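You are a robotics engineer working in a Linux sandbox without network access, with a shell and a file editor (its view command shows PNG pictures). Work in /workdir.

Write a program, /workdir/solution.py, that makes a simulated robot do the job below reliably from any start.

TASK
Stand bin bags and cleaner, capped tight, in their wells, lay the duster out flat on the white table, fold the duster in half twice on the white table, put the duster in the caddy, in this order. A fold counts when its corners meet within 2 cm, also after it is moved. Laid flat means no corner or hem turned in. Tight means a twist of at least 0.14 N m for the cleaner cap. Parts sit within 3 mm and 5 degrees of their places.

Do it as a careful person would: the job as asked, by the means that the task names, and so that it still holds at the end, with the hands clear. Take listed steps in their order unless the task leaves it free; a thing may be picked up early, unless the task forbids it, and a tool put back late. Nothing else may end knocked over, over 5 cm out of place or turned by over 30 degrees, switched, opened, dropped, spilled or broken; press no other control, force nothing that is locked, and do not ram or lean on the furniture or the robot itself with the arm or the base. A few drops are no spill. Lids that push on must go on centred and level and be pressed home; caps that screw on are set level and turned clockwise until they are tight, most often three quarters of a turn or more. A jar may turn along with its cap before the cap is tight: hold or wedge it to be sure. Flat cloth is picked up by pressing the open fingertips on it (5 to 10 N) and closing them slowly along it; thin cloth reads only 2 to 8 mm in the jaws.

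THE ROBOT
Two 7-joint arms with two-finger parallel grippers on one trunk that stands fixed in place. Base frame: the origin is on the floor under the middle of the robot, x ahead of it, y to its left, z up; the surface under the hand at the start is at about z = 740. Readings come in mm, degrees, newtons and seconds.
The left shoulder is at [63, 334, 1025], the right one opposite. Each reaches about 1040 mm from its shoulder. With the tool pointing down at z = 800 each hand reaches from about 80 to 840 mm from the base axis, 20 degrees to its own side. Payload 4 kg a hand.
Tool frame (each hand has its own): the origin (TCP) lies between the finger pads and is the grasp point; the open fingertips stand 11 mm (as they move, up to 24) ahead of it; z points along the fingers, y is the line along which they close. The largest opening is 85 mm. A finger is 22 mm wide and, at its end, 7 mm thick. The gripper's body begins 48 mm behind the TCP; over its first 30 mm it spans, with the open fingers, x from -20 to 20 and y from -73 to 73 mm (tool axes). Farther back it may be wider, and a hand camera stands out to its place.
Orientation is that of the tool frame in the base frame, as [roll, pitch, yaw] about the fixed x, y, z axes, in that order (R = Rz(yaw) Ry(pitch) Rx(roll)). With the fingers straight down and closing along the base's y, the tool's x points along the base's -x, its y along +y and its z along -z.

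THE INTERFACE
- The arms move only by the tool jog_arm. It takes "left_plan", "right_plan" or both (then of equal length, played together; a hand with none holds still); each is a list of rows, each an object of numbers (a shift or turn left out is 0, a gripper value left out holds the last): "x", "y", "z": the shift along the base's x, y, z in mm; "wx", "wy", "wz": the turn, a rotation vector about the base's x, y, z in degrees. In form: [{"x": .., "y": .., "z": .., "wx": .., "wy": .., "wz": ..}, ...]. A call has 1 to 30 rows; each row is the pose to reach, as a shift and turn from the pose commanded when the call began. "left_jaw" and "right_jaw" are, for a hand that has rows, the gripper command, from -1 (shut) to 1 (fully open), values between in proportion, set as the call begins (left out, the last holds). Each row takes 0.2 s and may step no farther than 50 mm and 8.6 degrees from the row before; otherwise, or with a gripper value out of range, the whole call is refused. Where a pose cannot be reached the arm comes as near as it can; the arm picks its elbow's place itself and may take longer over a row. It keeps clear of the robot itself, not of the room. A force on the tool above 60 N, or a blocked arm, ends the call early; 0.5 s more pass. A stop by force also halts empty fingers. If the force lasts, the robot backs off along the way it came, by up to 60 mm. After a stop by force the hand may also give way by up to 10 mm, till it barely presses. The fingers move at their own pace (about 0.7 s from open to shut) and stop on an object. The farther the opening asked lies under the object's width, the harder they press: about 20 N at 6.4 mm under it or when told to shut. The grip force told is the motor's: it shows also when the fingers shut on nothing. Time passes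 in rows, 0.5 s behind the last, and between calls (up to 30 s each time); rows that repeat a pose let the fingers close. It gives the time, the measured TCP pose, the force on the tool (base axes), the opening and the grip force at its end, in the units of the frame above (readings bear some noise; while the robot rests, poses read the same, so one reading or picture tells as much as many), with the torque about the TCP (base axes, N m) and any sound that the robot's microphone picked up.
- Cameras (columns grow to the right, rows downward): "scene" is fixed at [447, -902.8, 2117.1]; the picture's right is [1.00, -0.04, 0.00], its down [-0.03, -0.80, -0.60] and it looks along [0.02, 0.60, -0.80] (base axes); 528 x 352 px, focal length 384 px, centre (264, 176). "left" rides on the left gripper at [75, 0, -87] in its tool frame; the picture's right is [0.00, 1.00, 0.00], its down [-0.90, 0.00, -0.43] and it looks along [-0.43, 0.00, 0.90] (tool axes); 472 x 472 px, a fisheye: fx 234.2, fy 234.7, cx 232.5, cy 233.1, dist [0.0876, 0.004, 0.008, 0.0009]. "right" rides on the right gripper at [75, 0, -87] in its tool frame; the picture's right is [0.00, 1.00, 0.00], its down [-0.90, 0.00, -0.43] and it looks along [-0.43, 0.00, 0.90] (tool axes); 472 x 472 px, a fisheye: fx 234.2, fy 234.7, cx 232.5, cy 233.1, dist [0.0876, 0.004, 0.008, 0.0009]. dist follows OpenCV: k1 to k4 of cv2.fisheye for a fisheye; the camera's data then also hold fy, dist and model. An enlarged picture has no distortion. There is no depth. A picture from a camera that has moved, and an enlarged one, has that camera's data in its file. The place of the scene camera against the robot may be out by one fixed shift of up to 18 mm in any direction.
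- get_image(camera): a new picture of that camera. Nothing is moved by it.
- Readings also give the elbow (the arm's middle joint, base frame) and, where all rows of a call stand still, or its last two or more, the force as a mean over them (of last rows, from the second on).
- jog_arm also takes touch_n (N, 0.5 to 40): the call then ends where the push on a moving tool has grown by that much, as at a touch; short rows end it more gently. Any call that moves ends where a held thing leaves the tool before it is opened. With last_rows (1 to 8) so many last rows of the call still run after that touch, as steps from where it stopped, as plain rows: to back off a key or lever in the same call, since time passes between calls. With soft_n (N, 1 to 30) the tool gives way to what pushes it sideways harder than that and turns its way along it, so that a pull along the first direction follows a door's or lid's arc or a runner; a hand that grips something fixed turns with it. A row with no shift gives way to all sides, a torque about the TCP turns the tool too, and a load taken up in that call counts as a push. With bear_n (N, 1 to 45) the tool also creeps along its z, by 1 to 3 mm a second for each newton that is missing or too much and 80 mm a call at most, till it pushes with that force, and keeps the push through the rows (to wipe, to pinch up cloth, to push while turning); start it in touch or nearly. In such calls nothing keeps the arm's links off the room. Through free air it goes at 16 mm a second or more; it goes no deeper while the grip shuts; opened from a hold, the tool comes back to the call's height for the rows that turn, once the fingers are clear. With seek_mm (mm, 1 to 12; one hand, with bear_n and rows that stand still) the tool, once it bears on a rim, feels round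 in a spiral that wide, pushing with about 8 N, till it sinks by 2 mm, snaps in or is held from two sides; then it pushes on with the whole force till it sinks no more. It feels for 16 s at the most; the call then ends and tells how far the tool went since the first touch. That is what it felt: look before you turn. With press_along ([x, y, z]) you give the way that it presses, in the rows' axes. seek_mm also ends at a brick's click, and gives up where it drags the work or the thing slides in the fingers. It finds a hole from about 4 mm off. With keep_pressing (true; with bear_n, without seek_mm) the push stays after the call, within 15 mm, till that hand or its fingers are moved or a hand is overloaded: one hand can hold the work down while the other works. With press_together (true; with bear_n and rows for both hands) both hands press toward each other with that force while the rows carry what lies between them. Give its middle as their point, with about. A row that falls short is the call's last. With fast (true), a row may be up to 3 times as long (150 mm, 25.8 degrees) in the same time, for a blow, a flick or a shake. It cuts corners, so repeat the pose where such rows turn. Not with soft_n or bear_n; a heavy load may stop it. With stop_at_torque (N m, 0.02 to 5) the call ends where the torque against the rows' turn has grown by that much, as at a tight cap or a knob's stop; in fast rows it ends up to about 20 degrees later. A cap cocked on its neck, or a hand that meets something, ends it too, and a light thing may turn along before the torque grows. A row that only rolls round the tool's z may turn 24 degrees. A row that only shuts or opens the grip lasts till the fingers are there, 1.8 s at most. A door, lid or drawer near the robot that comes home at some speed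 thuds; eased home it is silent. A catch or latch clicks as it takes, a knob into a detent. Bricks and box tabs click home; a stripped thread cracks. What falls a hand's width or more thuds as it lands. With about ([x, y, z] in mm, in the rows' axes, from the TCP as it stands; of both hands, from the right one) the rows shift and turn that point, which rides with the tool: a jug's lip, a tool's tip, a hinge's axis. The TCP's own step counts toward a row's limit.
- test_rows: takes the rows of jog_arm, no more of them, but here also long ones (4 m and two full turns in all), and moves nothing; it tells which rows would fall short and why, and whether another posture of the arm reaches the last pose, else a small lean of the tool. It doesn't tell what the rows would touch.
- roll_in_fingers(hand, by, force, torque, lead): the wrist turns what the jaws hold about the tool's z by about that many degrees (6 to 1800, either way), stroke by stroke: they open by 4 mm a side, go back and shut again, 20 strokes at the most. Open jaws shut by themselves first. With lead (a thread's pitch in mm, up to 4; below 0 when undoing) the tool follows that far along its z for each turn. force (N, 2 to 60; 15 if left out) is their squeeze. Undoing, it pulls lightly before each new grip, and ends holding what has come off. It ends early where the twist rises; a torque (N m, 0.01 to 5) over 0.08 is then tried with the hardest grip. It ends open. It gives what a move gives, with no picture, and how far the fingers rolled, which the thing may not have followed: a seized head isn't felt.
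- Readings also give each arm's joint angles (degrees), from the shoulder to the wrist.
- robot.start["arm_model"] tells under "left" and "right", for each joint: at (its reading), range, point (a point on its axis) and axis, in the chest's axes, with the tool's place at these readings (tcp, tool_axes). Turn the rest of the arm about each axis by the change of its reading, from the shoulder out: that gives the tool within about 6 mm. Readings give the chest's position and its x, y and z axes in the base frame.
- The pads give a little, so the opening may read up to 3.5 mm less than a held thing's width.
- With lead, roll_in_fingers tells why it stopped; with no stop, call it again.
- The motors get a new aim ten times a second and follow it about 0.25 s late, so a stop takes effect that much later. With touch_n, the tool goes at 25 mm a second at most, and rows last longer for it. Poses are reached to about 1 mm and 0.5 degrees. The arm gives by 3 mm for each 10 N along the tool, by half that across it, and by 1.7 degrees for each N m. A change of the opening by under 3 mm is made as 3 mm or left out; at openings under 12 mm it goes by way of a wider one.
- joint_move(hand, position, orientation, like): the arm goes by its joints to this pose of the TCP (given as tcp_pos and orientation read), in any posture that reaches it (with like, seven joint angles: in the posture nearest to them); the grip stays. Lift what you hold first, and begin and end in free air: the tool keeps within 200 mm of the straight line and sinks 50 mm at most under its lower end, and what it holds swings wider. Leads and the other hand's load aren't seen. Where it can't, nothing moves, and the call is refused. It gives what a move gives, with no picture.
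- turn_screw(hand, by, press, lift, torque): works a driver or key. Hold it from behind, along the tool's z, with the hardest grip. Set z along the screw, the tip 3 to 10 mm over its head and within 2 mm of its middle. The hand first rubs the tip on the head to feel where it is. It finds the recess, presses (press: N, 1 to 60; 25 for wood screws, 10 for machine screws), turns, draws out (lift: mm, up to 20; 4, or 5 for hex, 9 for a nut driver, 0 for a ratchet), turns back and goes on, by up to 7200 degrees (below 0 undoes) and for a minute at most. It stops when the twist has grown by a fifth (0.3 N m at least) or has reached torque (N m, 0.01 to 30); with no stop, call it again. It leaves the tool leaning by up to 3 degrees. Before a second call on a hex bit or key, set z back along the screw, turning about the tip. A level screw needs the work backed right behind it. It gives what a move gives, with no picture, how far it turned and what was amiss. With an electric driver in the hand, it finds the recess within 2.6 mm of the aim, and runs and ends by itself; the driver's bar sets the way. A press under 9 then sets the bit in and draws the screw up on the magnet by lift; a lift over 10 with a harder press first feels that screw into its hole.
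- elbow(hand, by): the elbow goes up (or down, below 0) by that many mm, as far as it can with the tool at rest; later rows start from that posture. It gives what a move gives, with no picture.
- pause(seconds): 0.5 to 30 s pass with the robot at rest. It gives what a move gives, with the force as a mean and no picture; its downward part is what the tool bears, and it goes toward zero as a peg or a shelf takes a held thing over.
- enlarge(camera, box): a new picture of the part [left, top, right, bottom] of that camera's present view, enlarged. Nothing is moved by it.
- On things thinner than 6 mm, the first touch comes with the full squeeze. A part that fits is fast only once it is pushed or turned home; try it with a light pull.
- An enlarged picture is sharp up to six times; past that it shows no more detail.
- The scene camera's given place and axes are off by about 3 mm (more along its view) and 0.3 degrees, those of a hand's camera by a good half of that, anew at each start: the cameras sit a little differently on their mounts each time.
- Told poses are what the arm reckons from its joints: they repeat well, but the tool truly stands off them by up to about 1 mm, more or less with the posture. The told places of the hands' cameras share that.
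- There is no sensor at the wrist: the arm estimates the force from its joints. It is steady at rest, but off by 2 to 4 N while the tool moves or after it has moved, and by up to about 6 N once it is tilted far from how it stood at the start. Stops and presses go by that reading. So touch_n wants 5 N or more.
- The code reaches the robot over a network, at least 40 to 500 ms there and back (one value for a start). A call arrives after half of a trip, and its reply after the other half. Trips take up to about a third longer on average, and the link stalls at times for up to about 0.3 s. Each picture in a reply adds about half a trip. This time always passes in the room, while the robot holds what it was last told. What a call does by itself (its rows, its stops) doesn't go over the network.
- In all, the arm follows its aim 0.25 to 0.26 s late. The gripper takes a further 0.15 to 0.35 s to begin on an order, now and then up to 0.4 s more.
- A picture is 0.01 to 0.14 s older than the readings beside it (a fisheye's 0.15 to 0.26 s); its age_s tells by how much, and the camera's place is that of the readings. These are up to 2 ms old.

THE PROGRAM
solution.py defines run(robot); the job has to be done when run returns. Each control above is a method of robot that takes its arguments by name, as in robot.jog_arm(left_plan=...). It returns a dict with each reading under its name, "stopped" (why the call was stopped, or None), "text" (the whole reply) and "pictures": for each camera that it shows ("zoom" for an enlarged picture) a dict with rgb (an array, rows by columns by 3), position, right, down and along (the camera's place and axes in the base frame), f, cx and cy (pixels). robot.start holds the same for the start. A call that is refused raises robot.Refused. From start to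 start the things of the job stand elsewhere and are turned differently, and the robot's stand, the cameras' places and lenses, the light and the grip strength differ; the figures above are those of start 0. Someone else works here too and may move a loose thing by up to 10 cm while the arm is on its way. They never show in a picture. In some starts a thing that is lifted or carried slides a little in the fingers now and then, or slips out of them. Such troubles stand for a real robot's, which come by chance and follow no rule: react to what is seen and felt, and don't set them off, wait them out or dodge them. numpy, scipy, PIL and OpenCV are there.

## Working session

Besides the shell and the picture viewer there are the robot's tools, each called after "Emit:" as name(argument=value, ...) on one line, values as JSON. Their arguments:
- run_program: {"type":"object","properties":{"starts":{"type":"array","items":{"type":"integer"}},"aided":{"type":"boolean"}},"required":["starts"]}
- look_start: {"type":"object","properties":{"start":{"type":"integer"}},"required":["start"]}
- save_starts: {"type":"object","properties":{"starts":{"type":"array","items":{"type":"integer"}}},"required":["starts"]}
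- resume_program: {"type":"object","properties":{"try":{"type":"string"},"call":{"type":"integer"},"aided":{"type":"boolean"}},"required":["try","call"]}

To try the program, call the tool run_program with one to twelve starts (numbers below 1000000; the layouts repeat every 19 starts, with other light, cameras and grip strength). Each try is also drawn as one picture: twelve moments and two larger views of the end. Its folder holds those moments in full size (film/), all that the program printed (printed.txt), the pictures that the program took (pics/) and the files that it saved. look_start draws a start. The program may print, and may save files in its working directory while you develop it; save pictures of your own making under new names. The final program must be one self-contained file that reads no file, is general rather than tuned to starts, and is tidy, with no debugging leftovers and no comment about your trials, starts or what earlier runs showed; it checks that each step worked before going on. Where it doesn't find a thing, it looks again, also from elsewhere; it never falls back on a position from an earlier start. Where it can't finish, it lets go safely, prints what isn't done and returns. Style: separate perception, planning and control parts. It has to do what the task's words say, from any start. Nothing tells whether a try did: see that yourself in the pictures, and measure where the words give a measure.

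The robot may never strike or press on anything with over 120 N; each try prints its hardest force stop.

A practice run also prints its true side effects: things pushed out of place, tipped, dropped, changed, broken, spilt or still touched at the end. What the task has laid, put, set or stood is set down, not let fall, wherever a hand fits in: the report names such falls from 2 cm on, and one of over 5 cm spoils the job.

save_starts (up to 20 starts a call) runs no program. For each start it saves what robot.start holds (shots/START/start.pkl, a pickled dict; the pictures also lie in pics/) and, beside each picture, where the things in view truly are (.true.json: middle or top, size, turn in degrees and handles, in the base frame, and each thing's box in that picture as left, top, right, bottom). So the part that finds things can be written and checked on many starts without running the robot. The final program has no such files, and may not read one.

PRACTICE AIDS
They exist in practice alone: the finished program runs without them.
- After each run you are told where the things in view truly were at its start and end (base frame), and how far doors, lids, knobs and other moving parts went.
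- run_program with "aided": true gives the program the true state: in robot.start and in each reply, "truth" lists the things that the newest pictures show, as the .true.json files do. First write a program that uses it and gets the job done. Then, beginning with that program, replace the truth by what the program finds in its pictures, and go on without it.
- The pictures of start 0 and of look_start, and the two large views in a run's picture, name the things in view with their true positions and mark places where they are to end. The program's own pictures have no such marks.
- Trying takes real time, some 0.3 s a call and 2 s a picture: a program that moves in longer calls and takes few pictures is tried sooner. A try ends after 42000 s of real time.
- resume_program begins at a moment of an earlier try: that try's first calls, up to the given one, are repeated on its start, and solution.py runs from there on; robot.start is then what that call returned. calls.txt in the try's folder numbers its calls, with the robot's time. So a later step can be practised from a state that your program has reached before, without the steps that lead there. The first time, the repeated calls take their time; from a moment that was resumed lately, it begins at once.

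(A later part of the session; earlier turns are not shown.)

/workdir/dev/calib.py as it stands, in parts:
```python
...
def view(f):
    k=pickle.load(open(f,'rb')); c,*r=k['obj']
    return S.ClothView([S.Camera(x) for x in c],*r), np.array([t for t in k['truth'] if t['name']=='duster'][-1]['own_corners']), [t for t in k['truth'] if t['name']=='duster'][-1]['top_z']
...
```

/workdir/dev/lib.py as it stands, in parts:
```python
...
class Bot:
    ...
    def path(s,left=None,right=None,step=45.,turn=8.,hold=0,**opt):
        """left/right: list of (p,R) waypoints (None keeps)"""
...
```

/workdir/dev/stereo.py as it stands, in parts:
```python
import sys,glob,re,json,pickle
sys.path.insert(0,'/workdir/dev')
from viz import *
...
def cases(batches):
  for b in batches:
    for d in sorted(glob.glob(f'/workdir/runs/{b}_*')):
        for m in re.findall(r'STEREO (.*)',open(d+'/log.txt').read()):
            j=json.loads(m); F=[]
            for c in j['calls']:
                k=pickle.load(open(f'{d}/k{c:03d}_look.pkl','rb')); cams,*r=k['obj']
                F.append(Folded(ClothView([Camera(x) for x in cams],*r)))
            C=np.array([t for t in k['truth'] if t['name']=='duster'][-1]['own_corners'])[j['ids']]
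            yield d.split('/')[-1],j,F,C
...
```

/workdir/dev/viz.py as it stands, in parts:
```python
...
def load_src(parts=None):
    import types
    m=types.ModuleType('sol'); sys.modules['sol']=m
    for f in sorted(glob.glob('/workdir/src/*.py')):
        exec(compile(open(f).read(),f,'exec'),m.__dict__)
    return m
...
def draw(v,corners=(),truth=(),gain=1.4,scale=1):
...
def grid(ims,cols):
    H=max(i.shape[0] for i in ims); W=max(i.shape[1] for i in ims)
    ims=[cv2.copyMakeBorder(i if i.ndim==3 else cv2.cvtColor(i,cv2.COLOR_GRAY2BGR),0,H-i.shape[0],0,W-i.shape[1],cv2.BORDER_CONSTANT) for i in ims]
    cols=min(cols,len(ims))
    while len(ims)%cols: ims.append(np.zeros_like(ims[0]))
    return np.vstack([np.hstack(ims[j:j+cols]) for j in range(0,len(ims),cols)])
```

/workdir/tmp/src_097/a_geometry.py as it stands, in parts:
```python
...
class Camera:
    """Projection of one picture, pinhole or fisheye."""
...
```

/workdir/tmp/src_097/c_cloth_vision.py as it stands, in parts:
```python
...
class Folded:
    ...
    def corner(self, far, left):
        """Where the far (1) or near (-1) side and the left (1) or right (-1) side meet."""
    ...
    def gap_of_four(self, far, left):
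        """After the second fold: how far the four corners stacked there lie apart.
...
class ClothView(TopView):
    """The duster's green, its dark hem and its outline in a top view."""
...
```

```bash
cd /workdir; sed -n 290,352p runs/100_start1509/log.txt | cut -c1-330
```

```text
    c321 t=586.3 jog_arm left_jaw=0.41 right_jaw=0.41 bear_n=5 press_along=[0, 0, -1] |l n=3 p=[327.6,197.5,761.4] f=[2.7,-0.7,6.1] tz=0.0 o=61.2 g=2.6 j=[27,33,1,134,-3,13,-112] |r n=3 p=[327.1,-41.8,762.0] f=[2.8,2.0,7.1] tz=0.02 o=60.5 g=1.6 j=[47,38,0,117,2,25,40] # [[331,224,745],[540,188,743],[613,-69,749],[320,-67,746]] o
    c322 t=587.4 jog_arm  |l n=2 p=[325.5,198.2,773.1] f=[-0.1,-0.8,-1.4] tz=-0.17 o=60.5 g=0.1 j=[27,31,1,134,-3,16,-112] |r n=2 p=[325.0,-43.1,774.2] f=[2.5,2.0,0.8] tz=0.02 o=60.1 g=0.0 j=[46,36,-1,117,2,27,41] # [[318,220,751],[537,189,743],[613,-69,749],[316,-68,744]] open=0.89 top=770
    c323 t=588.7 jog_arm  |l n=3 p=[325.0,198.5,833.4] f=[1.2,-1.5,-1.2] tz=0.11 o=60.5 g=0.1 j=[28,21,3,131,-3,30,-112] |r n=3 p=[325.3,-42.7,834.2] f=[-0.4,3.0,-0.1] tz=-0.15 o=60.1 g=0.0 j=[46,29,-2,114,2,37,41] # [[318,220,751],[537,189,743],[613,-69,749],[316,-68,744]] open=0.89 top=770
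[323 t=589 r=889] release [[318,220,751],[537,189,743],[613,-69,749],[316,-68,744]] open=0.89 top=770
[323 t=589 r=889] _spread span 244 side 1 turn 54
    c324 t=590.0 jog_arm left_jaw=1.0 |l n=3 p=[325.0,198.6,959.8] f=[-0.4,-0.5,-0.8] tz=0.0 o=85.0 g=0.1 j=[30,5,4,119,-1,57,-115] # [[318,220,751],[537,189,743],[613,-69,749],[316,-68,744]] open=0.89 top=770
    c325 t=597.2 joint_move hand=left |l n=0 p=[400.5,539.9,1049.8] f=[0.7,-0.8,-2.1] tz=0.06 o=85.0 g=0.0 j=[-36,13,-5,91,1,76,10] # [[318,220,751],[537,189,743],[613,-69,749],[316,-68,744]] open=0.89 top=770
    c326 t=598.7 jog_arm right_jaw=1.0 |r n=3 p=[325.0,-43.2,960.8] f=[0.6,1.7,-1.1] tz=-0.13 o=84.6 g=0.1 j=[44,17,-4,104,1,60,41] # [[318,220,751],[537,189,743],[613,-69,749],[316,-68,744]] open=0.89 top=770
    c327 t=603.9 joint_move hand=right |r n=0 p=[381.0,76.2,1057.0] f=[1.2,3.3,-0.6] tz=-0.02 o=84.6 g=0.1 j=[61,29,18,66,-9,86,-45] # [[318,220,751],[537,189,743],[613,-69,749],[316,-68,744]] open=0.89 top=770
    c328 t=604.8 jog_arm  |r n=1 p=[381.1,76.1,1057.1] f=[1.2,3.4,-0.6] tz=-0.02 o=84.6 g=0.1 j=[61,29,18,66,-9,86,-45] # [[318,220,751],[537,189,743],[613,-69,749],[316,-68,744]] open=0.89 top=770
[333 t=605 r=901] look area 0.91 runs [300, 254, 254, 204] corners 5
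    c334 t=610.5 jog_arm left_jaw=0.22 right_jaw=0.22 |l n=19 p=[339.2,-33.3,962.0] f=[1.1,0.0,-0.2] tz=0.0 o=52.3 g=0.1 j=[31,28,-33,90,16,66,-67] |r n=19 p=[589.5,-49.7,960.0] f=[-0.7,3.7,-2.2] tz=0.0 o=51.9 g=0.2 j=[36,44,18,58,-13,80,-20] !! left hand out of reach, approached as far as the arm can: row 14 (row 14: the arm wo
[334 t=610 r=903] _spread RAISED the hands did not get over the duster
[334 t=610 r=903] Trouble: the hands did not get over the duster.
    c335 t=611.9 jog_arm left_jaw=1.0 |l n=1 p=[339.3,-32.9,962.2] f=[1.2,0.1,-0.2] tz=0.0 o=85.0 g=0.1 j=[31,28,-33,90,16,66,-67] # [[318,220,751],[537,189,743],[613,-69,749],[316,-68,744]] open=0.89 top=770
    c336 t=616.7 joint_move hand=left |l n=0 p=[399.4,539.9,1049.8] f=[1.7,-0.8,-0.2] tz=0.25 o=85.0 g=0.2 j=[-37,13,-7,91,2,76,10] # [[318,220,751],[537,189,743],[613,-69,749],[316,-68,744]] open=0.89 top=770
    c337 t=618.2 jog_arm right_jaw=1.0 |r n=1 p=[589.2,-49.2,960.1] f=[1.2,3.3,-1.2] tz=-0.06 o=84.6 g=0.2 j=[36,44,18,58,-13,80,-20] # [[318,220,751],[537,189,743],[613,-69,749],[316,-68,744]] open=0.89 top=770
    c338 t=621.4 joint_move hand=right |r n=0 p=[430.1,-400.4,1049.8] f=[-0.7,3.5,-0.5] tz=-0.05 o=84.6 g=0.2 j=[-17,10,-7,94,1,75,10] # [[318,220,751],[537,189,743],[613,-69,749],[316,-68,744]] open=0.89 top=770
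    c339 t=622.3 jog_arm right_jaw=1.0 |r n=1 p=[430.5,-400.1,1049.5] f=[-0.7,3.9,-0.4] tz=-0.04 o=84.6 g=0.1 j=[-17,10,-7,94,1,75,9] # [[318,220,751],[537,189,743],[613,-69,749],[316,-68,744]] open=0.89 top=770
    c340 t=626.7 joint_move hand=right |r n=0 p=[388.6,77.2,1056.8] f=[1.1,2.4,1.3] tz=-0.03 o=84.6 g=0.1 j=[60,30,17,64,-9,87,-45] # [[318,220,751],[537,189,743],[613,-69,749],[316,-68,744]] open=0.89 top=770
    c341 t=627.6 jog_arm  |r n=1 p=[388.8,76.9,1057.2] f=[1.1,2.2,1.3] tz=-0.02 o=84.6 g=0.1 j=[60,30,17,65,-9,86,-45] # [[318,220,751],[537,189,743],[613,-69,749],[316,-68,744]] open=0.89 top=770
[346 t=628 r=915] look area 0.91 runs [298, 252, 252, 204] corners 6
    c347 t=633.4 jog_arm left_jaw=0.22 right_jaw=0.22 |l n=19 p=[340.3,-35.5,962.0] f=[0.7,-0.6,-0.3] tz=0.09 o=52.3 g=0.0 j=[30,29,-33,90,17,66,-68] |r n=19 p=[588.2,-49.0,959.7] f=[0.8,2.9,0.5] tz=0.0 o=51.9 g=0.0 j=[36,44,18,58,-13,80,-20] !! left hand out of reach, approached as far as the arm can: row 14 (row 14: the arm wo
[347 t=633 r=918] _spread RAISED the hands did not get over the duster
[347 t=633 r=918] Trouble: the hands did not get over the duster.
    c348 t=634.9 jog_arm left_jaw=1.0 |l n=1 p=[340.3,-35.0,962.1] f=[0.7,-0.4,-0.2] tz=0.1 o=85.0 g=0.1 j=[30,28,-33,90,17,66,-68] # [[318,220,751],[537,189,743],[613,-69,749],[316,-68,744]] open=0.89 top=770
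    c349 t=639.8 joint_move hand=left |l n=0 p=[400.2,540.3,1050.5] f=[1.6,-0.1,-1.7] tz=-0.05 o=85.0 g=0.0 j=[-37,13,-6,91,2,76,10] # [[318,220,751],[537,189,743],[613,-69,749],[316,-68,744]] open=0.89 top=770
    c350 t=641.3 jog_arm right_jaw=1.0 |r n=1 p=[588.2,-49.0,959.7] f=[0.2,1.9,0.2] tz=-0.03 o=84.6 g=0.0 j=[36,44,18,58,-13,80,-20] # [[318,220,751],[537,189,743],[613,-69,749],[316,-68,744]] open=0.89 top=770
    c351 t=644.6 joint_move hand=right |r n=0 p=[429.7,-400.4,1050.7] f=[1.2,1.9,-0.2] tz=-0.06 o=84.6 g=0.1 j=[-17,10,-8,94,1,76,9] # [[318,220,751],[537,189,743],[613,-69,749],[316,-68,744]] open=0.89 top=770
    c352 t=645.5 jog_arm right_jaw=1.0 |r n=1 p=[430.0,-400.1,1050.4] f=[1.3,2.0,-0.4] tz=-0.03 o=84.6 g=0.0 j=[-17,10,-8,94,1,76,9] # [[318,220,751],[537,189,743],[613,-69,749],[316,-68,744]] open=0.89 top=770
    c353 t=649.8 joint_move hand=right |r n=0 p=[388.5,77.5,1056.4] f=[1.6,2.6,-1.3] tz=-0.02 o=84.6 g=0.0 j=[60,30,17,65,-8,86,-45] # [[318,220,751],[537,189,743],[613,-69,749],[316,-68,744]] open=0.89 top=770
    c354 t=650.7 jog_arm  |r n=1 p=[388.7,76.8,1057.3] f=[1.8,1.9,-1.3] tz=-0.02 o=84.6 g=0.1 j=[60,30,17,65,-8,86,-45] # [[318,220,751],[537,189,743],[613,-69,749],[316,-68,744]] open=0.89 top=770
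[359 t=651 r=930] look area 0.91 runs [300, 252, 252, 204] corners 6
    c360 t=656.5 jog_arm left_jaw=0.22 right_jaw=0.22 |l n=19 p=[339.7,-32.2,962.2] f=[1.6,1.3,-2.1] tz=0.05 o=52.3 g=0.0 j=[30,28,-34,90,17,66,-68] |r n=19 p=[589.2,-48.5,960.0] f=[1.9,3.4,0.9] tz=0.02 o=51.9 g=0.1 j=[36,44,18,58,-12,80,-20] !! left hand out of reach, approached as far as the arm can: row 14 (row 14: the arm wo
[360 t=656 r=933] _spread RAISED the hands did not get over the duster
[360 t=656 r=933] Trouble: the hands did not get over the duster.
    c361 t=658.0 jog_arm left_jaw=1.0 |l n=1 p=[339.4,-32.3,962.3] f=[1.8,1.3,-1.9] tz=0.05 o=85.0 g=0.2 j=[30,28,-34,90,17,66,-68] # [[318,220,751],[537,189,743],[613,-69,749],[316,-68,744]] open=0.89 top=770
    c362 t=662.8 joint_move hand=left |l n=0 p=[399.9,540.6,1049.9] f=[2.1,-1.3,-2.1] tz=0.07 o=85.0 g=0.1 j=[-38,14,-8,90,2,76,10] # [[318,220,751],[537,189,743],[613,-69,749],[316,-68,744]] open=0.89 top=770
    c363 t=664.3 jog_arm right_jaw=1.0 |r n=1 p=[588.9,-48.8,959.6] f=[0.0,2.5,1.1] tz=0.02 o=84.6 g=0.1 j=[36,44,18,58,-12,80,-20] # [[318,220,751],[537,189,743],[613,-69,749],[316,-68,744]] open=0.89 top=770
    c364 t=667.6 joint_move hand=right |r n=0 p=[429.8,-400.1,1049.7] f=[1.5,2.2,-0.3] tz=0.03 o=84.6 g=0.1 j=[-16,10,-7,95,1,75,10] # [[318,220,751],[537,189,743],[613,-69,749],[316,-68,744]] open=0.89 top=770
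    c365 t=668.5 jog_arm right_jaw=1.0 |r n=1 p=[430.2,-399.9,1049.6] f=[1.6,2.3,-0.3] tz=0.03 o=84.6 g=0.1 j=[-16,10,-7,95,1,75,9] # [[318,220,751],[537,189,743],[613,-69,749],[316,-68,744]] open=0.89 top=770
    c366 t=672.9 joint_move hand=right |r n=0 p=[389.0,77.3,1057.3] f=[-0.2,2.4,0.7] tz=-0.01 o=84.6 g=0.1 j=[61,30,18,65,-9,86,-45] # [[318,220,751],[537,189,743],[613,-69,749],[316,-68,744]] open=0.89 top=770
    c367 t=673.8 jog_arm  |r n=1 p=[389.1,77.2,1057.3] f=[-0.2,2.3,0.7] tz=-0.01 o=84.6 g=0.1 j=[61,30,18,65,-9,86,-45] # [[318,220,751],[537,189,743],[613,-69,749],[316,-68,744]] open=0.89 top=770
[372 t=674 r=945] look area 0.91 runs [300, 254, 252, 204] corners 5
    c373 t=679.5 jog_arm left_jaw=0.22 right_jaw=0.22 |l n=19 p=[339.9,-33.1,962.0] f=[0.4,1.0,-0.3] tz=0.09 o=52.3 g=0.0 j=[30,29,-34,90,17,66,-68] |r n=19 p=[589.3,-49.4,959.5] f=[1.3,2.9,0.8] tz=-0.03 o=51.9 g=0.0 j=[35,44,17,58,-12,80,-20] !! left hand out of reach, approached as far as the arm can: row 14 (row 14: the arm w
[373 t=680 r=947] _spread RAISED the hands did not get over the duster
[373 t=680 r=947] Trouble: the hands did not get over the duster.
    c374 t=680.8 jog_arm left_jaw=1.0 |l n=1 p=[340.0,-32.8,962.2] f=[0.5,1.1,-0.3] tz=0.08 o=85.0 g=0.0 j=[30,29,-34,90,17,66,-68] # [[318,220,751],[537,189,743],[613,-69,749],[316,-68,744]] open=0.89 top=770
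    c375 t=685.6 joint_move hand=left |l n=0 p=[399.4,539.7,1050.3] f=[1.6,-0.4,-0.9] tz=0.22 o=85.0 g=0.1 j=[-38,13,-8,91,2,76,10] # [[318,220,751],[537,189,743],[613,-69,749],[316,-68,744]] open=0.89 top=770
    c376 t=687.1 jog_arm right_jaw=1.0 |r n=1 p=[589.3,-49.3,959.6] f=[-0.5,2.7,-0.6] tz=-0.03 o=84.6 g=0.1 j=[35,44,17,58,-12,80,-20] # [[318,220,751],[537,189,743],[613,-69,749],[316,-68,744]] open=0.89 top=770
    c377 t=690.4 joint_move hand=right |r n=0 p=[429.9,-400.2,1050.1] f=[0.3,3.2,-0.7] tz=-0.04 o=84.6 g=0.0 j=[-17,10,-7,95,1,75,10] # [[318,220,751],[537,189,743],[613,-69,749],[316,-68,744]] open=0.89 top=770
    c378 t=691.3 jog_arm right_jaw=1.0 |r n=1 p=[429.9,-400.2,1050.0] f=[0.5,2.9,-0.4] tz=-0.04 o=84.6 g=0.1 j=[-17,10,-7,95,1,75,10] # [[318,220,751],[537,189,743],[613,-69,749],[316,-68,744]] open=0.89 top=770
    c379 t=695.8 joint_move hand=right |r n=0 p=[389.0,76.9,1057.1] f=[0.7,2.2,-0.2] tz=0.01 o=84.6 g=0.1 j=[60,30,17,65,-8,86,-45] # [[318,220,751],[537,189,743],[613,-69,749],[316,-68,744]] open=0.89 top=770
    c380 t=696.7 jog_arm  |r n=1 p=[389.2,76.8,1057.4] f=[0.8,2.2,-0.4] tz=0.02 o=84.6 g=0.1 j=[60,30,17,65,-9,86,-45] # [[318,220,751],[537,189,743],[613,-69,749],[316,-68,744]] open=0.89 top=770
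[385 t=697 r=960] look area 0.91 runs [300, 254, 252, 204] corners 6
    c386 t=702.4 jog_arm left_jaw=0.22 right_jaw=0.22 |l n=19 p=[339.9,-33.4,961.9] f=[0.9,0.4,-0.9] tz=0.17 o=52.3 g=0.1 j=[30,29,-34,90,17,66,-68] |r n=19 p=[589.2,-49.3,959.8] f=[0.3,2.4,-2.2] tz=-0.09 o=51.9 g=0.1 j=[36,44,18,58,-12,80,-20] !! left hand out of reach, approached as far as the arm can: row 14 (row 14: the arm 
[386 t=702 r=962] _spread RAISED the hands did not get over the duster
[386 t=702 r=962] Trouble: the hands did not get over the duster.
    c387 t=703.9 jog_arm left_jaw=1.0 |l n=1 p=[340.0,-33.0,962.0] f=[0.9,0.4,-0.9] tz=0.17 o=85.0 g=0.1 j=[30,29,-34,90,17,66,-68] # [[318,220,751],[537,189,743],[613,-69,749],[316,-68,744]] open=0.89 top=770
    c388 t=708.7 joint_move hand=left |l n=0 p=[400.3,540.1,1050.2] f=[0.9,-1.5,-0.7] tz=-0.13 o=85.0 g=0.0 j=[-38,13,-8,91,2,76,10] # [[318,220,751],[537,189,743],[613,-69,749],[316,-68,744]] open=0.89 top=770
    c389 t=710.2 jog_arm right_jaw=1.0 |r n=1 p=[589.0,-48.6,959.8] f=[0.6,2.4,-0.6] tz=-0.06 o=84.6 g=0.1 j=[36,44,18,58,-12,80,-20] # [[318,220,751],[537,189,743],[613,-69,749],[316,-68,744]] open=0.89 top=770
    c390 t=713.5 joint_move hand=right |r n=0 p=[429.7,-400.0,1050.5] f=[0.6,2.6,-0.3] tz=-0.12 o=84.6 g=0.1 j=[-17,10,-8,95,1,75,9] # [[318,220,751],[537,189,743],[613,-69,749],[316,-68,744]] open=0.89 top=770
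    c391 t=714.4 jog_arm right_jaw=1.0 |r n=1 p=[430.1,-399.8,1050.3] f=[0.7,2.6,-0.4] tz=-0.12 o=84.6 g=0.1 j=[-17,10,-8,94,1,75,9] # [[318,220,751],[537,189,743],[613,-69,749],[316,-68,744]] open=0.89 top=770
```

```bash
cd /workdir; sed -n 775,1448p runs/100_start1504/log.txt | grep -E "look|_spread|_trail|_fetch|Trouble" | cut -c1-260; ls runs/100_start1504 | head -20; cat dev/viz.py
```

```text
[812 t=1737 r=2801] Trouble: the duster's corners lie about 6 mm apart in the caddy.
[819 t=1752 r=2810] look area 0.27 runs [150, 148] corners 3
[832 t=1788 r=2945] _fetch [[391,118,762],[381,114,758],[382,112,752],[391,109,743]] open=0.25 top=777
[837 t=1796 r=2950] look area 0.26 runs [152, 144] corners 4
[854 t=1836 r=3036] _trail [[443,338,758],[439,344,752],[444,185,743],[424,174,743]] open=0.4 top=777
[864 t=1848 r=3046] look area 0.41 runs [204, 146, 48] corners 4
[882 t=1893 r=3149] _trail [[443,338,760],[441,340,755],[414,172,743],[397,155,743]] open=0.44 top=772
[892 t=1904 r=3159] look area 0.46 runs [228, 140] corners 4
[908 t=1944 r=3301] _spread span 180 side 1 turn 29
[916 t=1961 r=3312] look area 0.49 runs [254, 146, 80, 48, 48] corners 1
[932 t=2001 r=3441] _spread span 206 side 1 turn 1
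[942 t=2018 r=3453] look area 0.45 runs [292, 140, 104, 70, 36] corners 4
[960 t=2064 r=3583] _spread span 244 side 1 turn -2
[970 t=2077 r=3597] look area 0.54 runs [296, 156, 146, 60, 56] corners 5
[988 t=2126 r=3678] _trail [[468,212,743],[448,-40,749],[361,165,743],[417,339,743]] open=0.49 top=794
[1000 t=2140 r=3691] look area 0.49 runs [148, 114, 86, 84, 80, 48] corners 6
[1019 t=2194 r=3783] _trail [[378,181,743],[428,338,748],[490,200,743],[456,-66,743]] open=0.63 top=773
[1031 t=2206 r=3795] look area 0.66 runs [206, 138, 114, 44] corners 2
[1051 t=2257 r=3879] _trail [[453,198,745],[448,338,743],[456,175,744],[432,-48,743]] open=0.53 top=784
[1063 t=2268 r=3891] look area 0.55 runs [136, 128, 118, 86] corners 3
[1082 t=2316 r=3977] _trail [[450,186,743],[444,340,743],[437,154,754],[437,-50,744]] open=0.54 top=790
[1094 t=2328 r=3988] look area 0.56 runs [138, 132, 106, 94] corners 4
[1114 t=2382 r=4089] _trail [[425,159,743],[420,-61,746],[437,132,743],[425,341,743]] open=0.62 top=774
[1126 t=2397 r=4103] look area 0.65 runs [150, 146, 142, 92] corners 3
[1145 t=2450 r=4208] _trail [[527,114,754],[435,347,772],[539,110,753],[374,-3,743]] open=0.44 top=785
[1155 t=2464 r=4220] look area 0.45 runs [278, 184, 44, 36, 34] corners 7
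[1163 t=2485 r=4264] _spread RAISED the duster is not between the fingers
[1163 t=2485 r=4264] Trouble: the duster is not between the fingers.
[1177 t=2512 r=4308] look area 0.44 runs [292, 160, 64, 48, 32] corners 9
[1195 t=2556 r=4428] _spread span 244 side -1 turn -27
[1205 t=2569 r=4439] look area 0.48 runs [294, 288, 60] corners 4
[1223 t=2615 r=4585] _spread span 240 side -1 turn -4
[1233 t=2627 r=4595] look area 0.50 runs [284, 272, 66, 34] corners 3
[1251 t=2673 r=4711] _spread span 236 side -1 turn -5
[1261 t=2684 r=4721] look area 0.49 runs [282, 256, 90] corners 3
[1279 t=2731 r=4851] _spread span 234 side -1 turn -5
[1289 t=2745 r=4862] look area 0.48 runs [278, 266, 88] corners 3
[1308 t=2796 r=4971] _trail [[425,351,757],[410,255,743],[445,343,744],[509,275,743]] open=0.33 top=788
[1324 t=2820 r=4988] look area 0.34 runs [198, 186] corners 3
[1340 t=2861 r=5154] _spread span 150 side -1 turn -39
[1350 t=2877 r=5166] look area 0.44 runs [296, 172, 54] corners 5
[1368 t=2922 r=5290] _spread span 248 side 1 turn 72
[1378 t=2939 r=5301] look area 0.49 runs [286, 278] corners 2
[1397 t=2986 r=5438] _spread span 238 side 1 turn -5
[1407 t=2999 r=5449] look area 0.49 runs [292, 278] corners 2
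[1426 t=3047 r=5589] _spread span 244 side 1 turn -3
[1436 t=3060 r=5601] look area 0.50 runs [298, 270, 34] corners 4
[1454 t=3104 r=5730] _spread span 222 side 1 turn 89
[1464 t=3122 r=5743] look area 0.73 runs [296, 270, 100, 32] corners 3
[1482 t=3165 r=5873] _spread span 222 side 1 turn -1
[1482 t=3165 r=5873] Trouble: the duster did not come to lie flat.
calls.txt
film
film.png
k1000_look.pkl
k1031_look.pkl
k1063_look.pkl
k1094_look.pkl
k1126_look.pkl
k1155_look.pkl
k1177_look.pkl
k1205_look.pkl
k1233_look.pkl
k1261_look.pkl
k1289_look.pkl
k1324_look.pkl
k1350_look.pkl
k1378_look.pkl
k1407_look.pkl
k1436_look.pkl
k1464_look.pkl
import json, glob, os, sys, cv2, numpy as np
def load_src(parts=None):
    import types
    m=types.ModuleType('sol'); sys.modules['sol']=m
    for f in sorted(glob.glob('/workdir/src/*.py')):
        exec(compile(open(f).read(),f,'exec'),m.__dict__)
    return m
def load_pic(S,f,gains=None):
    d=json.load(open(f[:-4]+'.json')); d['rgb']=cv2.imread(f)[...,::-1].copy(); d['rgb']=d['rgb']*(gains if gains is not None else 1); return S.Camera(d)
def draw(v,corners=(),truth=(),gain=1.4,scale=1):
    im=np.clip(v.rgb[...,::-1]*gain,0,255).astype(np.uint8).copy()
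    if scale!=1: im=cv2.resize(im,None,fx=scale,fy=scale,interpolation=cv2.INTER_CUBIC)
    px=lambda p: tuple(int(round(a)) for a in (v.cell(np.array(p)[:2])[::-1]+0.5)*scale-0.5)
    for i,t in enumerate(truth):
        t=v.camera.slide(np.array(t,float),v.z); cv2.circle(im,px(t),7,(255,255,0),1); cv2.putText(im,str(i),px(t+[-6,6,0]),0,0.4,(255,255,0),1)
    for c in corners:
        for h in c.hems: cv2.line(im,px(c.tip),px(c.tip[:2]+18*np.array([np.cos(np.radians(h)),np.sin(np.radians(h))])),(0,0,255),1)
    return im
def grid(ims,cols):
    H=max(i.shape[0] for i in ims); W=max(i.shape[1] for i in ims)
    ims=[cv2.copyMakeBorder(i if i.ndim==3 else cv2.cvtColor(i,cv2.COLOR_GRAY2BGR),0,H-i.shape[0],0,W-i.shape[1],cv2.BORDER_CONSTANT) for i in ims]
    cols=min(cols,len(ims))
    while len(ims)%cols: ims.append(np.zeros_like(ims[0]))
    return np.vstack([np.hstack(ims[j:j+cols]) for j in range(0,len(ims),cols)])
```

```bash
cd /workdir; sed -n 301p runs/100_start1509/log.txt | cut -c230-700; cat > dev/looks.py <<'E'
import sys,glob,re,pickle
sys.path.insert(0,'/workdir/dev')
from viz import *
S=load_src()
d,lo,hi=sys.argv[1],int(sys.argv[2]),int(sys.argv[3])
ims=[]
for n in sorted(int(re.search(r'k(\d+)_',f).group(1)) for f in glob.glob(f'/workdir/runs/{d}/k*_look.pkl')):
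    if lo<=n<=hi:
        k=pickle.load(open(f'/workdir/runs/{d}/k{n:03d}_look.pkl','rb')); cams,c,h,z,st=k['obj']
        v=S.ClothView([S.Camera(x) for x in cams],c,S.vec(200,230),z,1.3)
        C=[t for t in k['truth'] if t['name']=='duster'][-1]['own_corners']
        im=draw(v,(),C); cv2.putText(im,str(n),(3,15),0,0.5,(255,255,255),1); ims.append(im)
cv2.imwrite('/workdir/tmp/looks.png',grid(ims,5))
E
python dev/looks.py 100_start1504 819 1470
```

```text
8,-13,80,-20] !! left hand out of reach, approached as far as the arm can: row 14 (row 14: the arm would meet the other arm; short by 15.0 mm and 1.0 degrees) # [[318,220,751],[537,189,743],[613,-69,749],[316,-68,744]] open=0.89 top=770
```

View /workdir/tmp/looks.png

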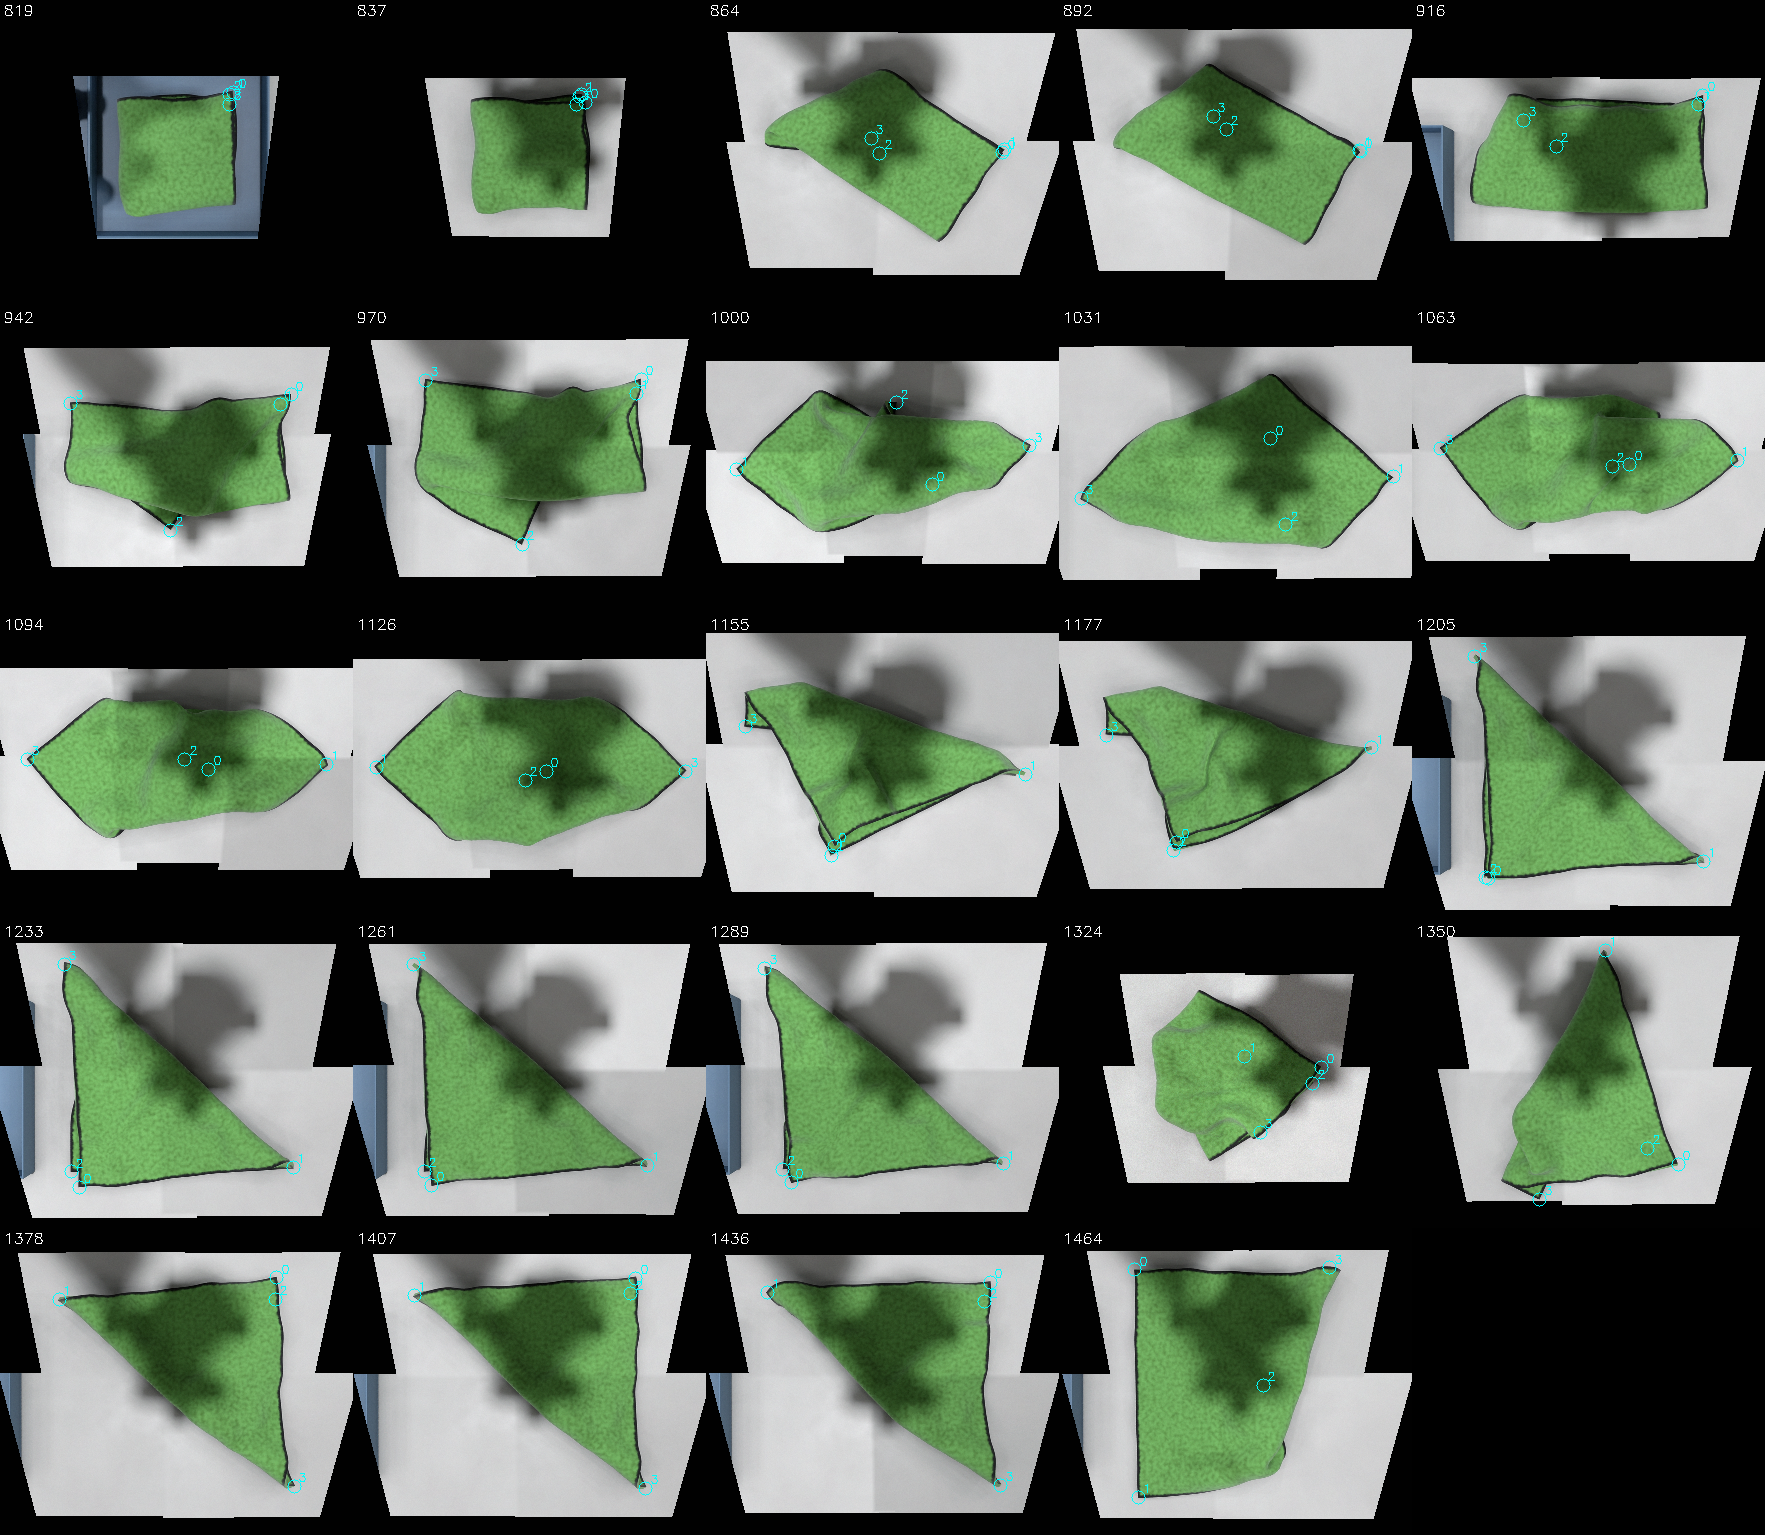

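```bash
cd /workdir; cat > dev/packs.py <<'E'
import sys
sys.path.insert(0,'/workdir/dev')
from stereo import *
ims=[]
for name,j,F,C in cases(['100']):
    if j['floor']>741:
        f=F[2]; v=f.view
        im=draw(v,(),C); cv2.putText(im,f"{name[-4:]} {j['calls'][0]} g{F[0].gap_of_four(*j['corner']):.0f}",(3,15),0,0.5,(255,255,255),1); ims.append(im)
cv2.imwrite('/workdir/tmp/packs.png',grid(ims,7))
E
python dev/packs.py; cat dev/policy.py; cat dev/gates.py
```

```text
import sys,io,contextlib
sys.argv=['x',sys.argv[1]]
with contextlib.redirect_stdout(io.StringIO()): exec(open('dev/gates.py').read())
R=[r for r in rows if 'first' in r['est']]
print(len(R),'attempts',sum(bool(r['four']) for r in R),sum('caddy' in r['est'] for r in R))
rng=np.random.default_rng(0)
def sim(name,first,second,caddy,s3,c3,N=14,runs=4000):
    out=[]
    for _ in range(runs):
        latch=False
        for k in range(N):
            r=R[rng.integers(len(R))]; e=r['est']; last=k==N-1
            while last and 'caddy' not in e: r=R[rng.integers(len(R))]; e=r['est']
            if not last and e['first']>first(k): continue
            if 'second' not in e: continue
            F=r['four']; latch|=d3(F[0])<=20
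            h=F[0][3,2]-743+rng.normal(0,1.3)
            if not last and (e['second']>second(k) or math.hypot(e['second'],h-5)>s3(k)): continue
            if 'caddy' not in e: continue
            latch|=min(map(d3,F))<=20
            T=r['tray'][0]; h=T[3,2]-747+rng.normal(0,1.3)
            if last or (e['caddy']<=caddy(k) and math.hypot(e['caddy'],h-5)<=c3(k)): break
        out.append((k+1,last,d2(T)<=20,d3(T)<=20,d3(T)<=20 and latch,d3(T)<=25,d3(T)<=32))
    print(f'{name:28s}','attempts %.1f last %.3f xy %.3f 3D %.2f 3D+table %.2f 3D<=25 %.2f 3D<=32 %.2f'%tuple(np.mean(out,0)))
lim=lambda N:lambda k:20-min((N-1-k)/2,4)
L=lim(14); no=lambda k:99
sim('now',lambda k:L(k)-3,lambda k:19,L,no,no)
sim('first 16',lambda k:16,lambda k:19,L,no,no)
for N in (14,20):
  L=lim(N)
  for a,b in ((19,0.5),(20,0.5),(20,1),(22,0.5),(24,0.5)):
    sim(f'N{N} c3={a}+{b}k',lambda k:16,lambda k:19,L,lambda k:a+3+b*k,lambda k:a+b*k,N)
  for a,n in ((19,6),(20,6),(19,10),(20,10)):
    sim(f'N{N} c3={a} for {n}',lambda k:16,lambda k:19,L,lambda k:a+3 if k<n else 99,lambda k:a if k<n else 99,N)
import sys,glob,re,json,numpy as np,math
d3=lambda C:max(np.linalg.norm(a-b) for a in C for b in C)
d2=lambda C:d3(C[:,:2])
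def order(C):
    m=C[:,:2].mean(0); a=[math.degrees(math.atan2(*(c[:2]-m)[::-1])) for c in C]
    return [int(np.argmin([abs((x-t+180)%360-180) for x in a])) for t in (135,-135,-45,45)]
rows=[]
for d in sorted(glob.glob('/workdir/runs/*/log.txt')):
    b=int(d.split('/')[3][:3])
    if b<int(sys.argv[1]): continue
    ids=None; rec=None
    for l in open(d):
        m=re.search(r'# (\[\[.*?\]\]).*top=(\d+)',l)
        if m: C=np.array(json.loads(m.group(1)),float)
        if 'FLAT' in l:
            o=order(C); ids=[o[1],o[2],o[3],o[0]]; rec=dict(run=d.split('/')[3],par=ids[3]%2,two=[],four=[],tray=[],est={}); rows.append(rec)
        if ids and '] inspect' in l:
            four='spread' in l; tray=four and C[:,1].mean()<-20
            rec['tray' if tray else 'four' if four else 'two'].append(C[ids].copy())
        m=re.search(r"corners (?:lie|meet within) about (\d+) mm (?:apart )?(after the first|after the second|in the caddy)",l)
        if m and rec: rec['est'][m.group(2).split()[-1]]=int(m.group(1))
for r in rows:
    if r['four']:
        two=[round(max(np.linalg.norm((C[0]-C[1])[:2]),np.linalg.norm((C[2]-C[3])[:2]))) for C in r['two']]
        print(r['run'],'p',r['par'],'two',r['est'].get('first'),two,'| four',r['est'].get('second'),[round(d2(C)) for C in r['four']],'| tray',r['est'].get('caddy'),[round(d2(C)) for C in r['tray']],'3D',[round(d3(C)) for C in r['four']+r['tray']])
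```

View /workdir/tmp/packs.png

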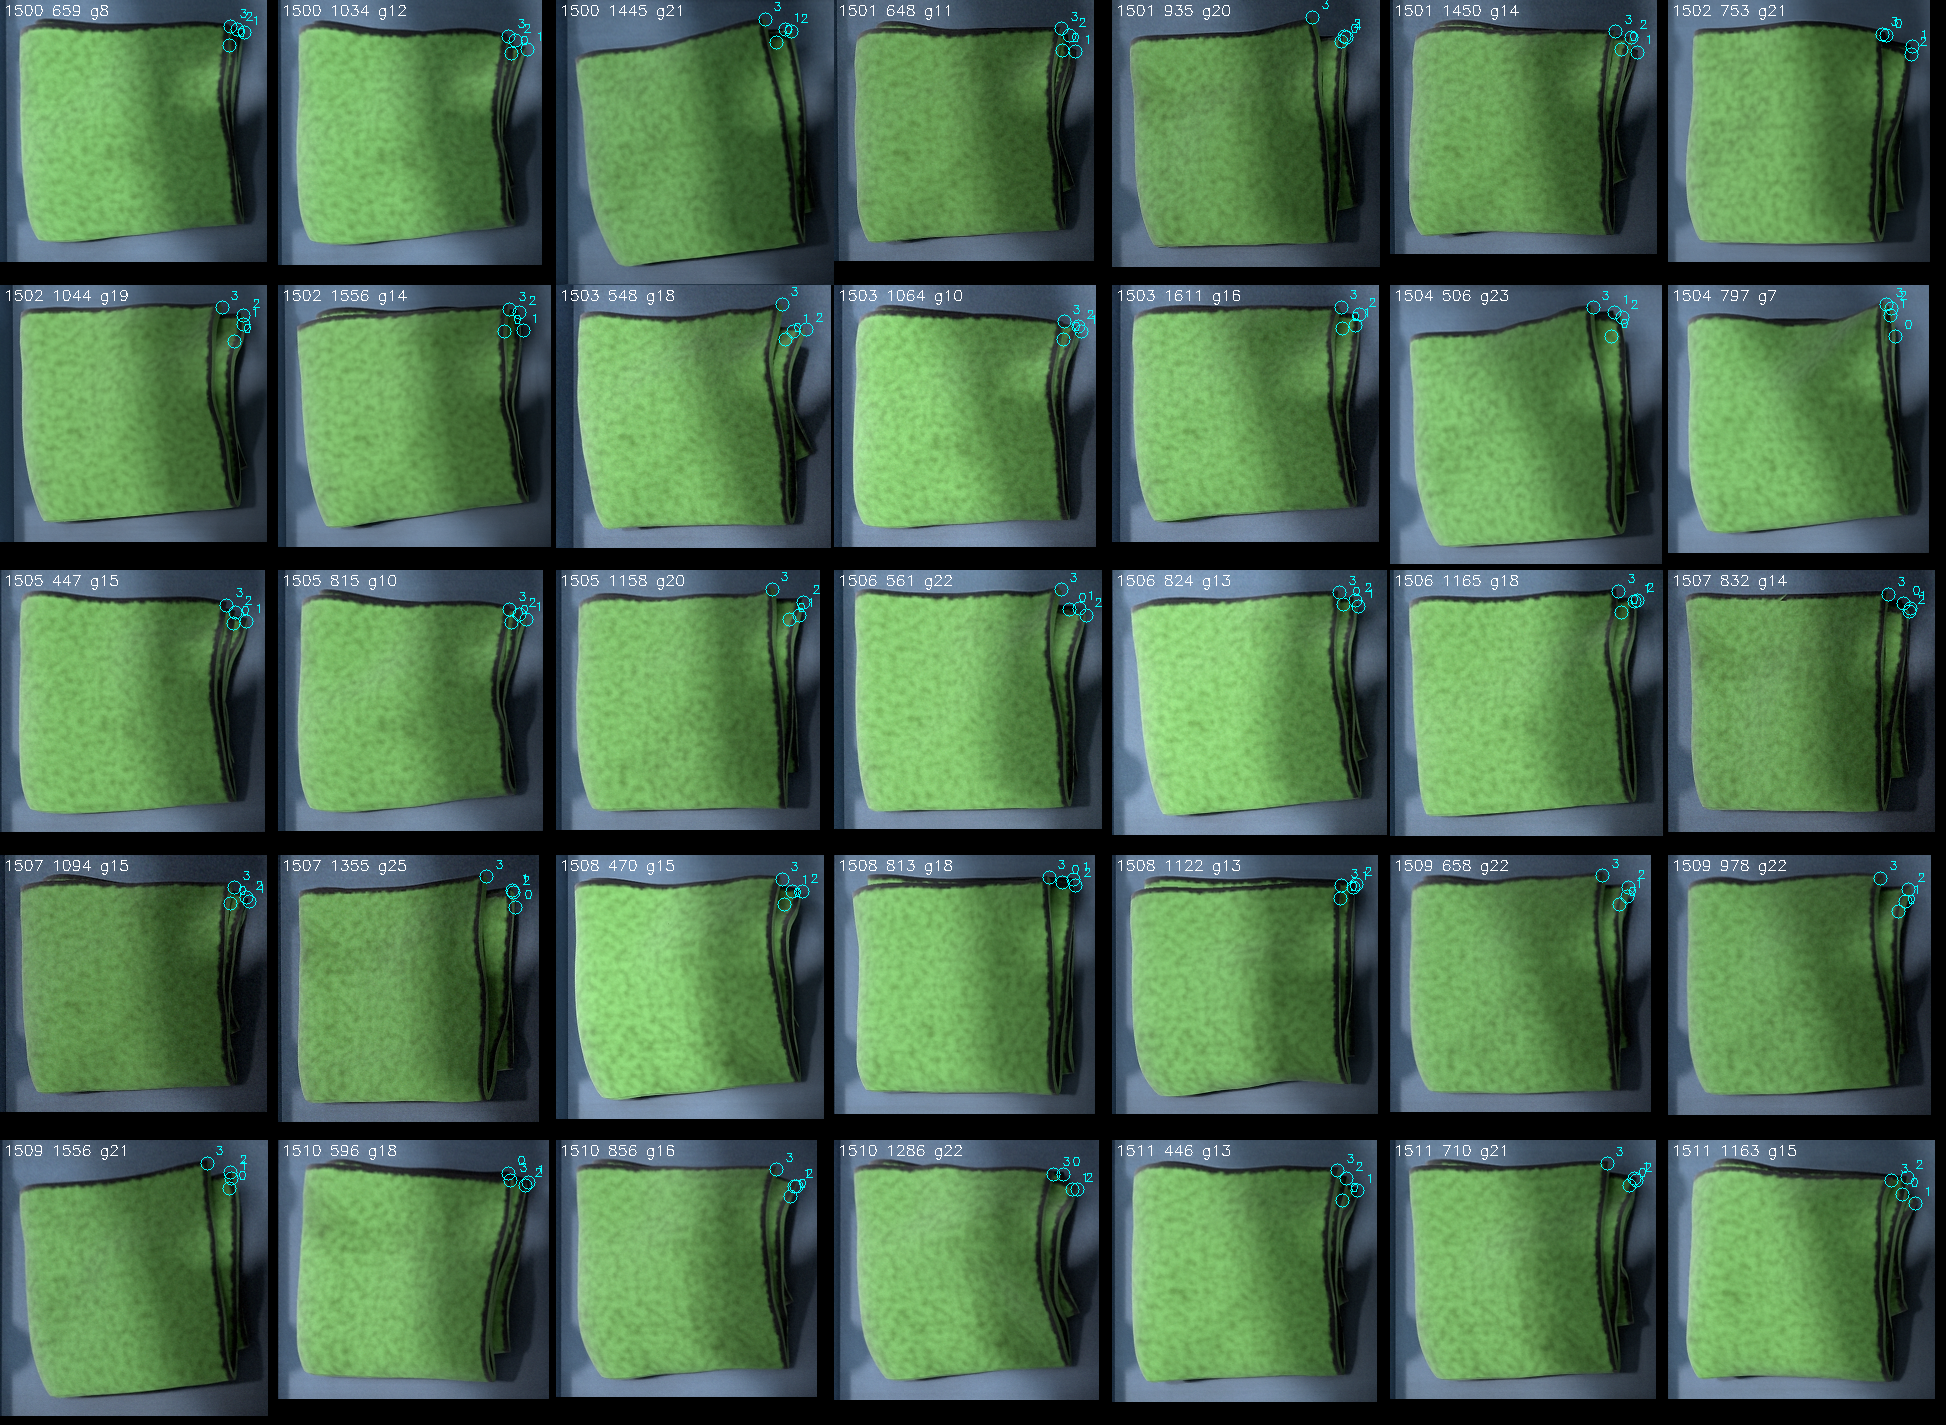

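```bash
cd /workdir; cat > dev/packs.py <<'E'
import sys
sys.path.insert(0,'/workdir/dev')
from stereo import *
ims=[]
floor=int(sys.argv[1])
for name,j,F,C in cases(['100']):
    if (j['floor']>741)==floor:
        f=F[2]; far,left=j['corner']; c=f.corner(-far,left)+vec(far*22,0)
        v=ClothView([f.view.camera],c,vec(45,30),f.view.z,0.3)
        im=np.clip(255*(v.rgb[...,::-1]/np.percentile(v.rgb,97))**0.7,0,255).astype(np.uint8).copy()
        cv2.putText(im,f"{name[-4:]} {j['calls'][0]} g{F[0].gap_of_four(*j['corner']):.0f}",(3,15),0,0.5,(255,255,255),1)
        cv2.line(im,(190,30),(190,97),(0,0,255),2); ims.append(im)
cv2.imwrite(f'/workdir/tmp/packs{floor}.png',grid(ims,9))
E
python dev/packs.py 1; python dev/packs.py 0
```

```text
(no output)
```

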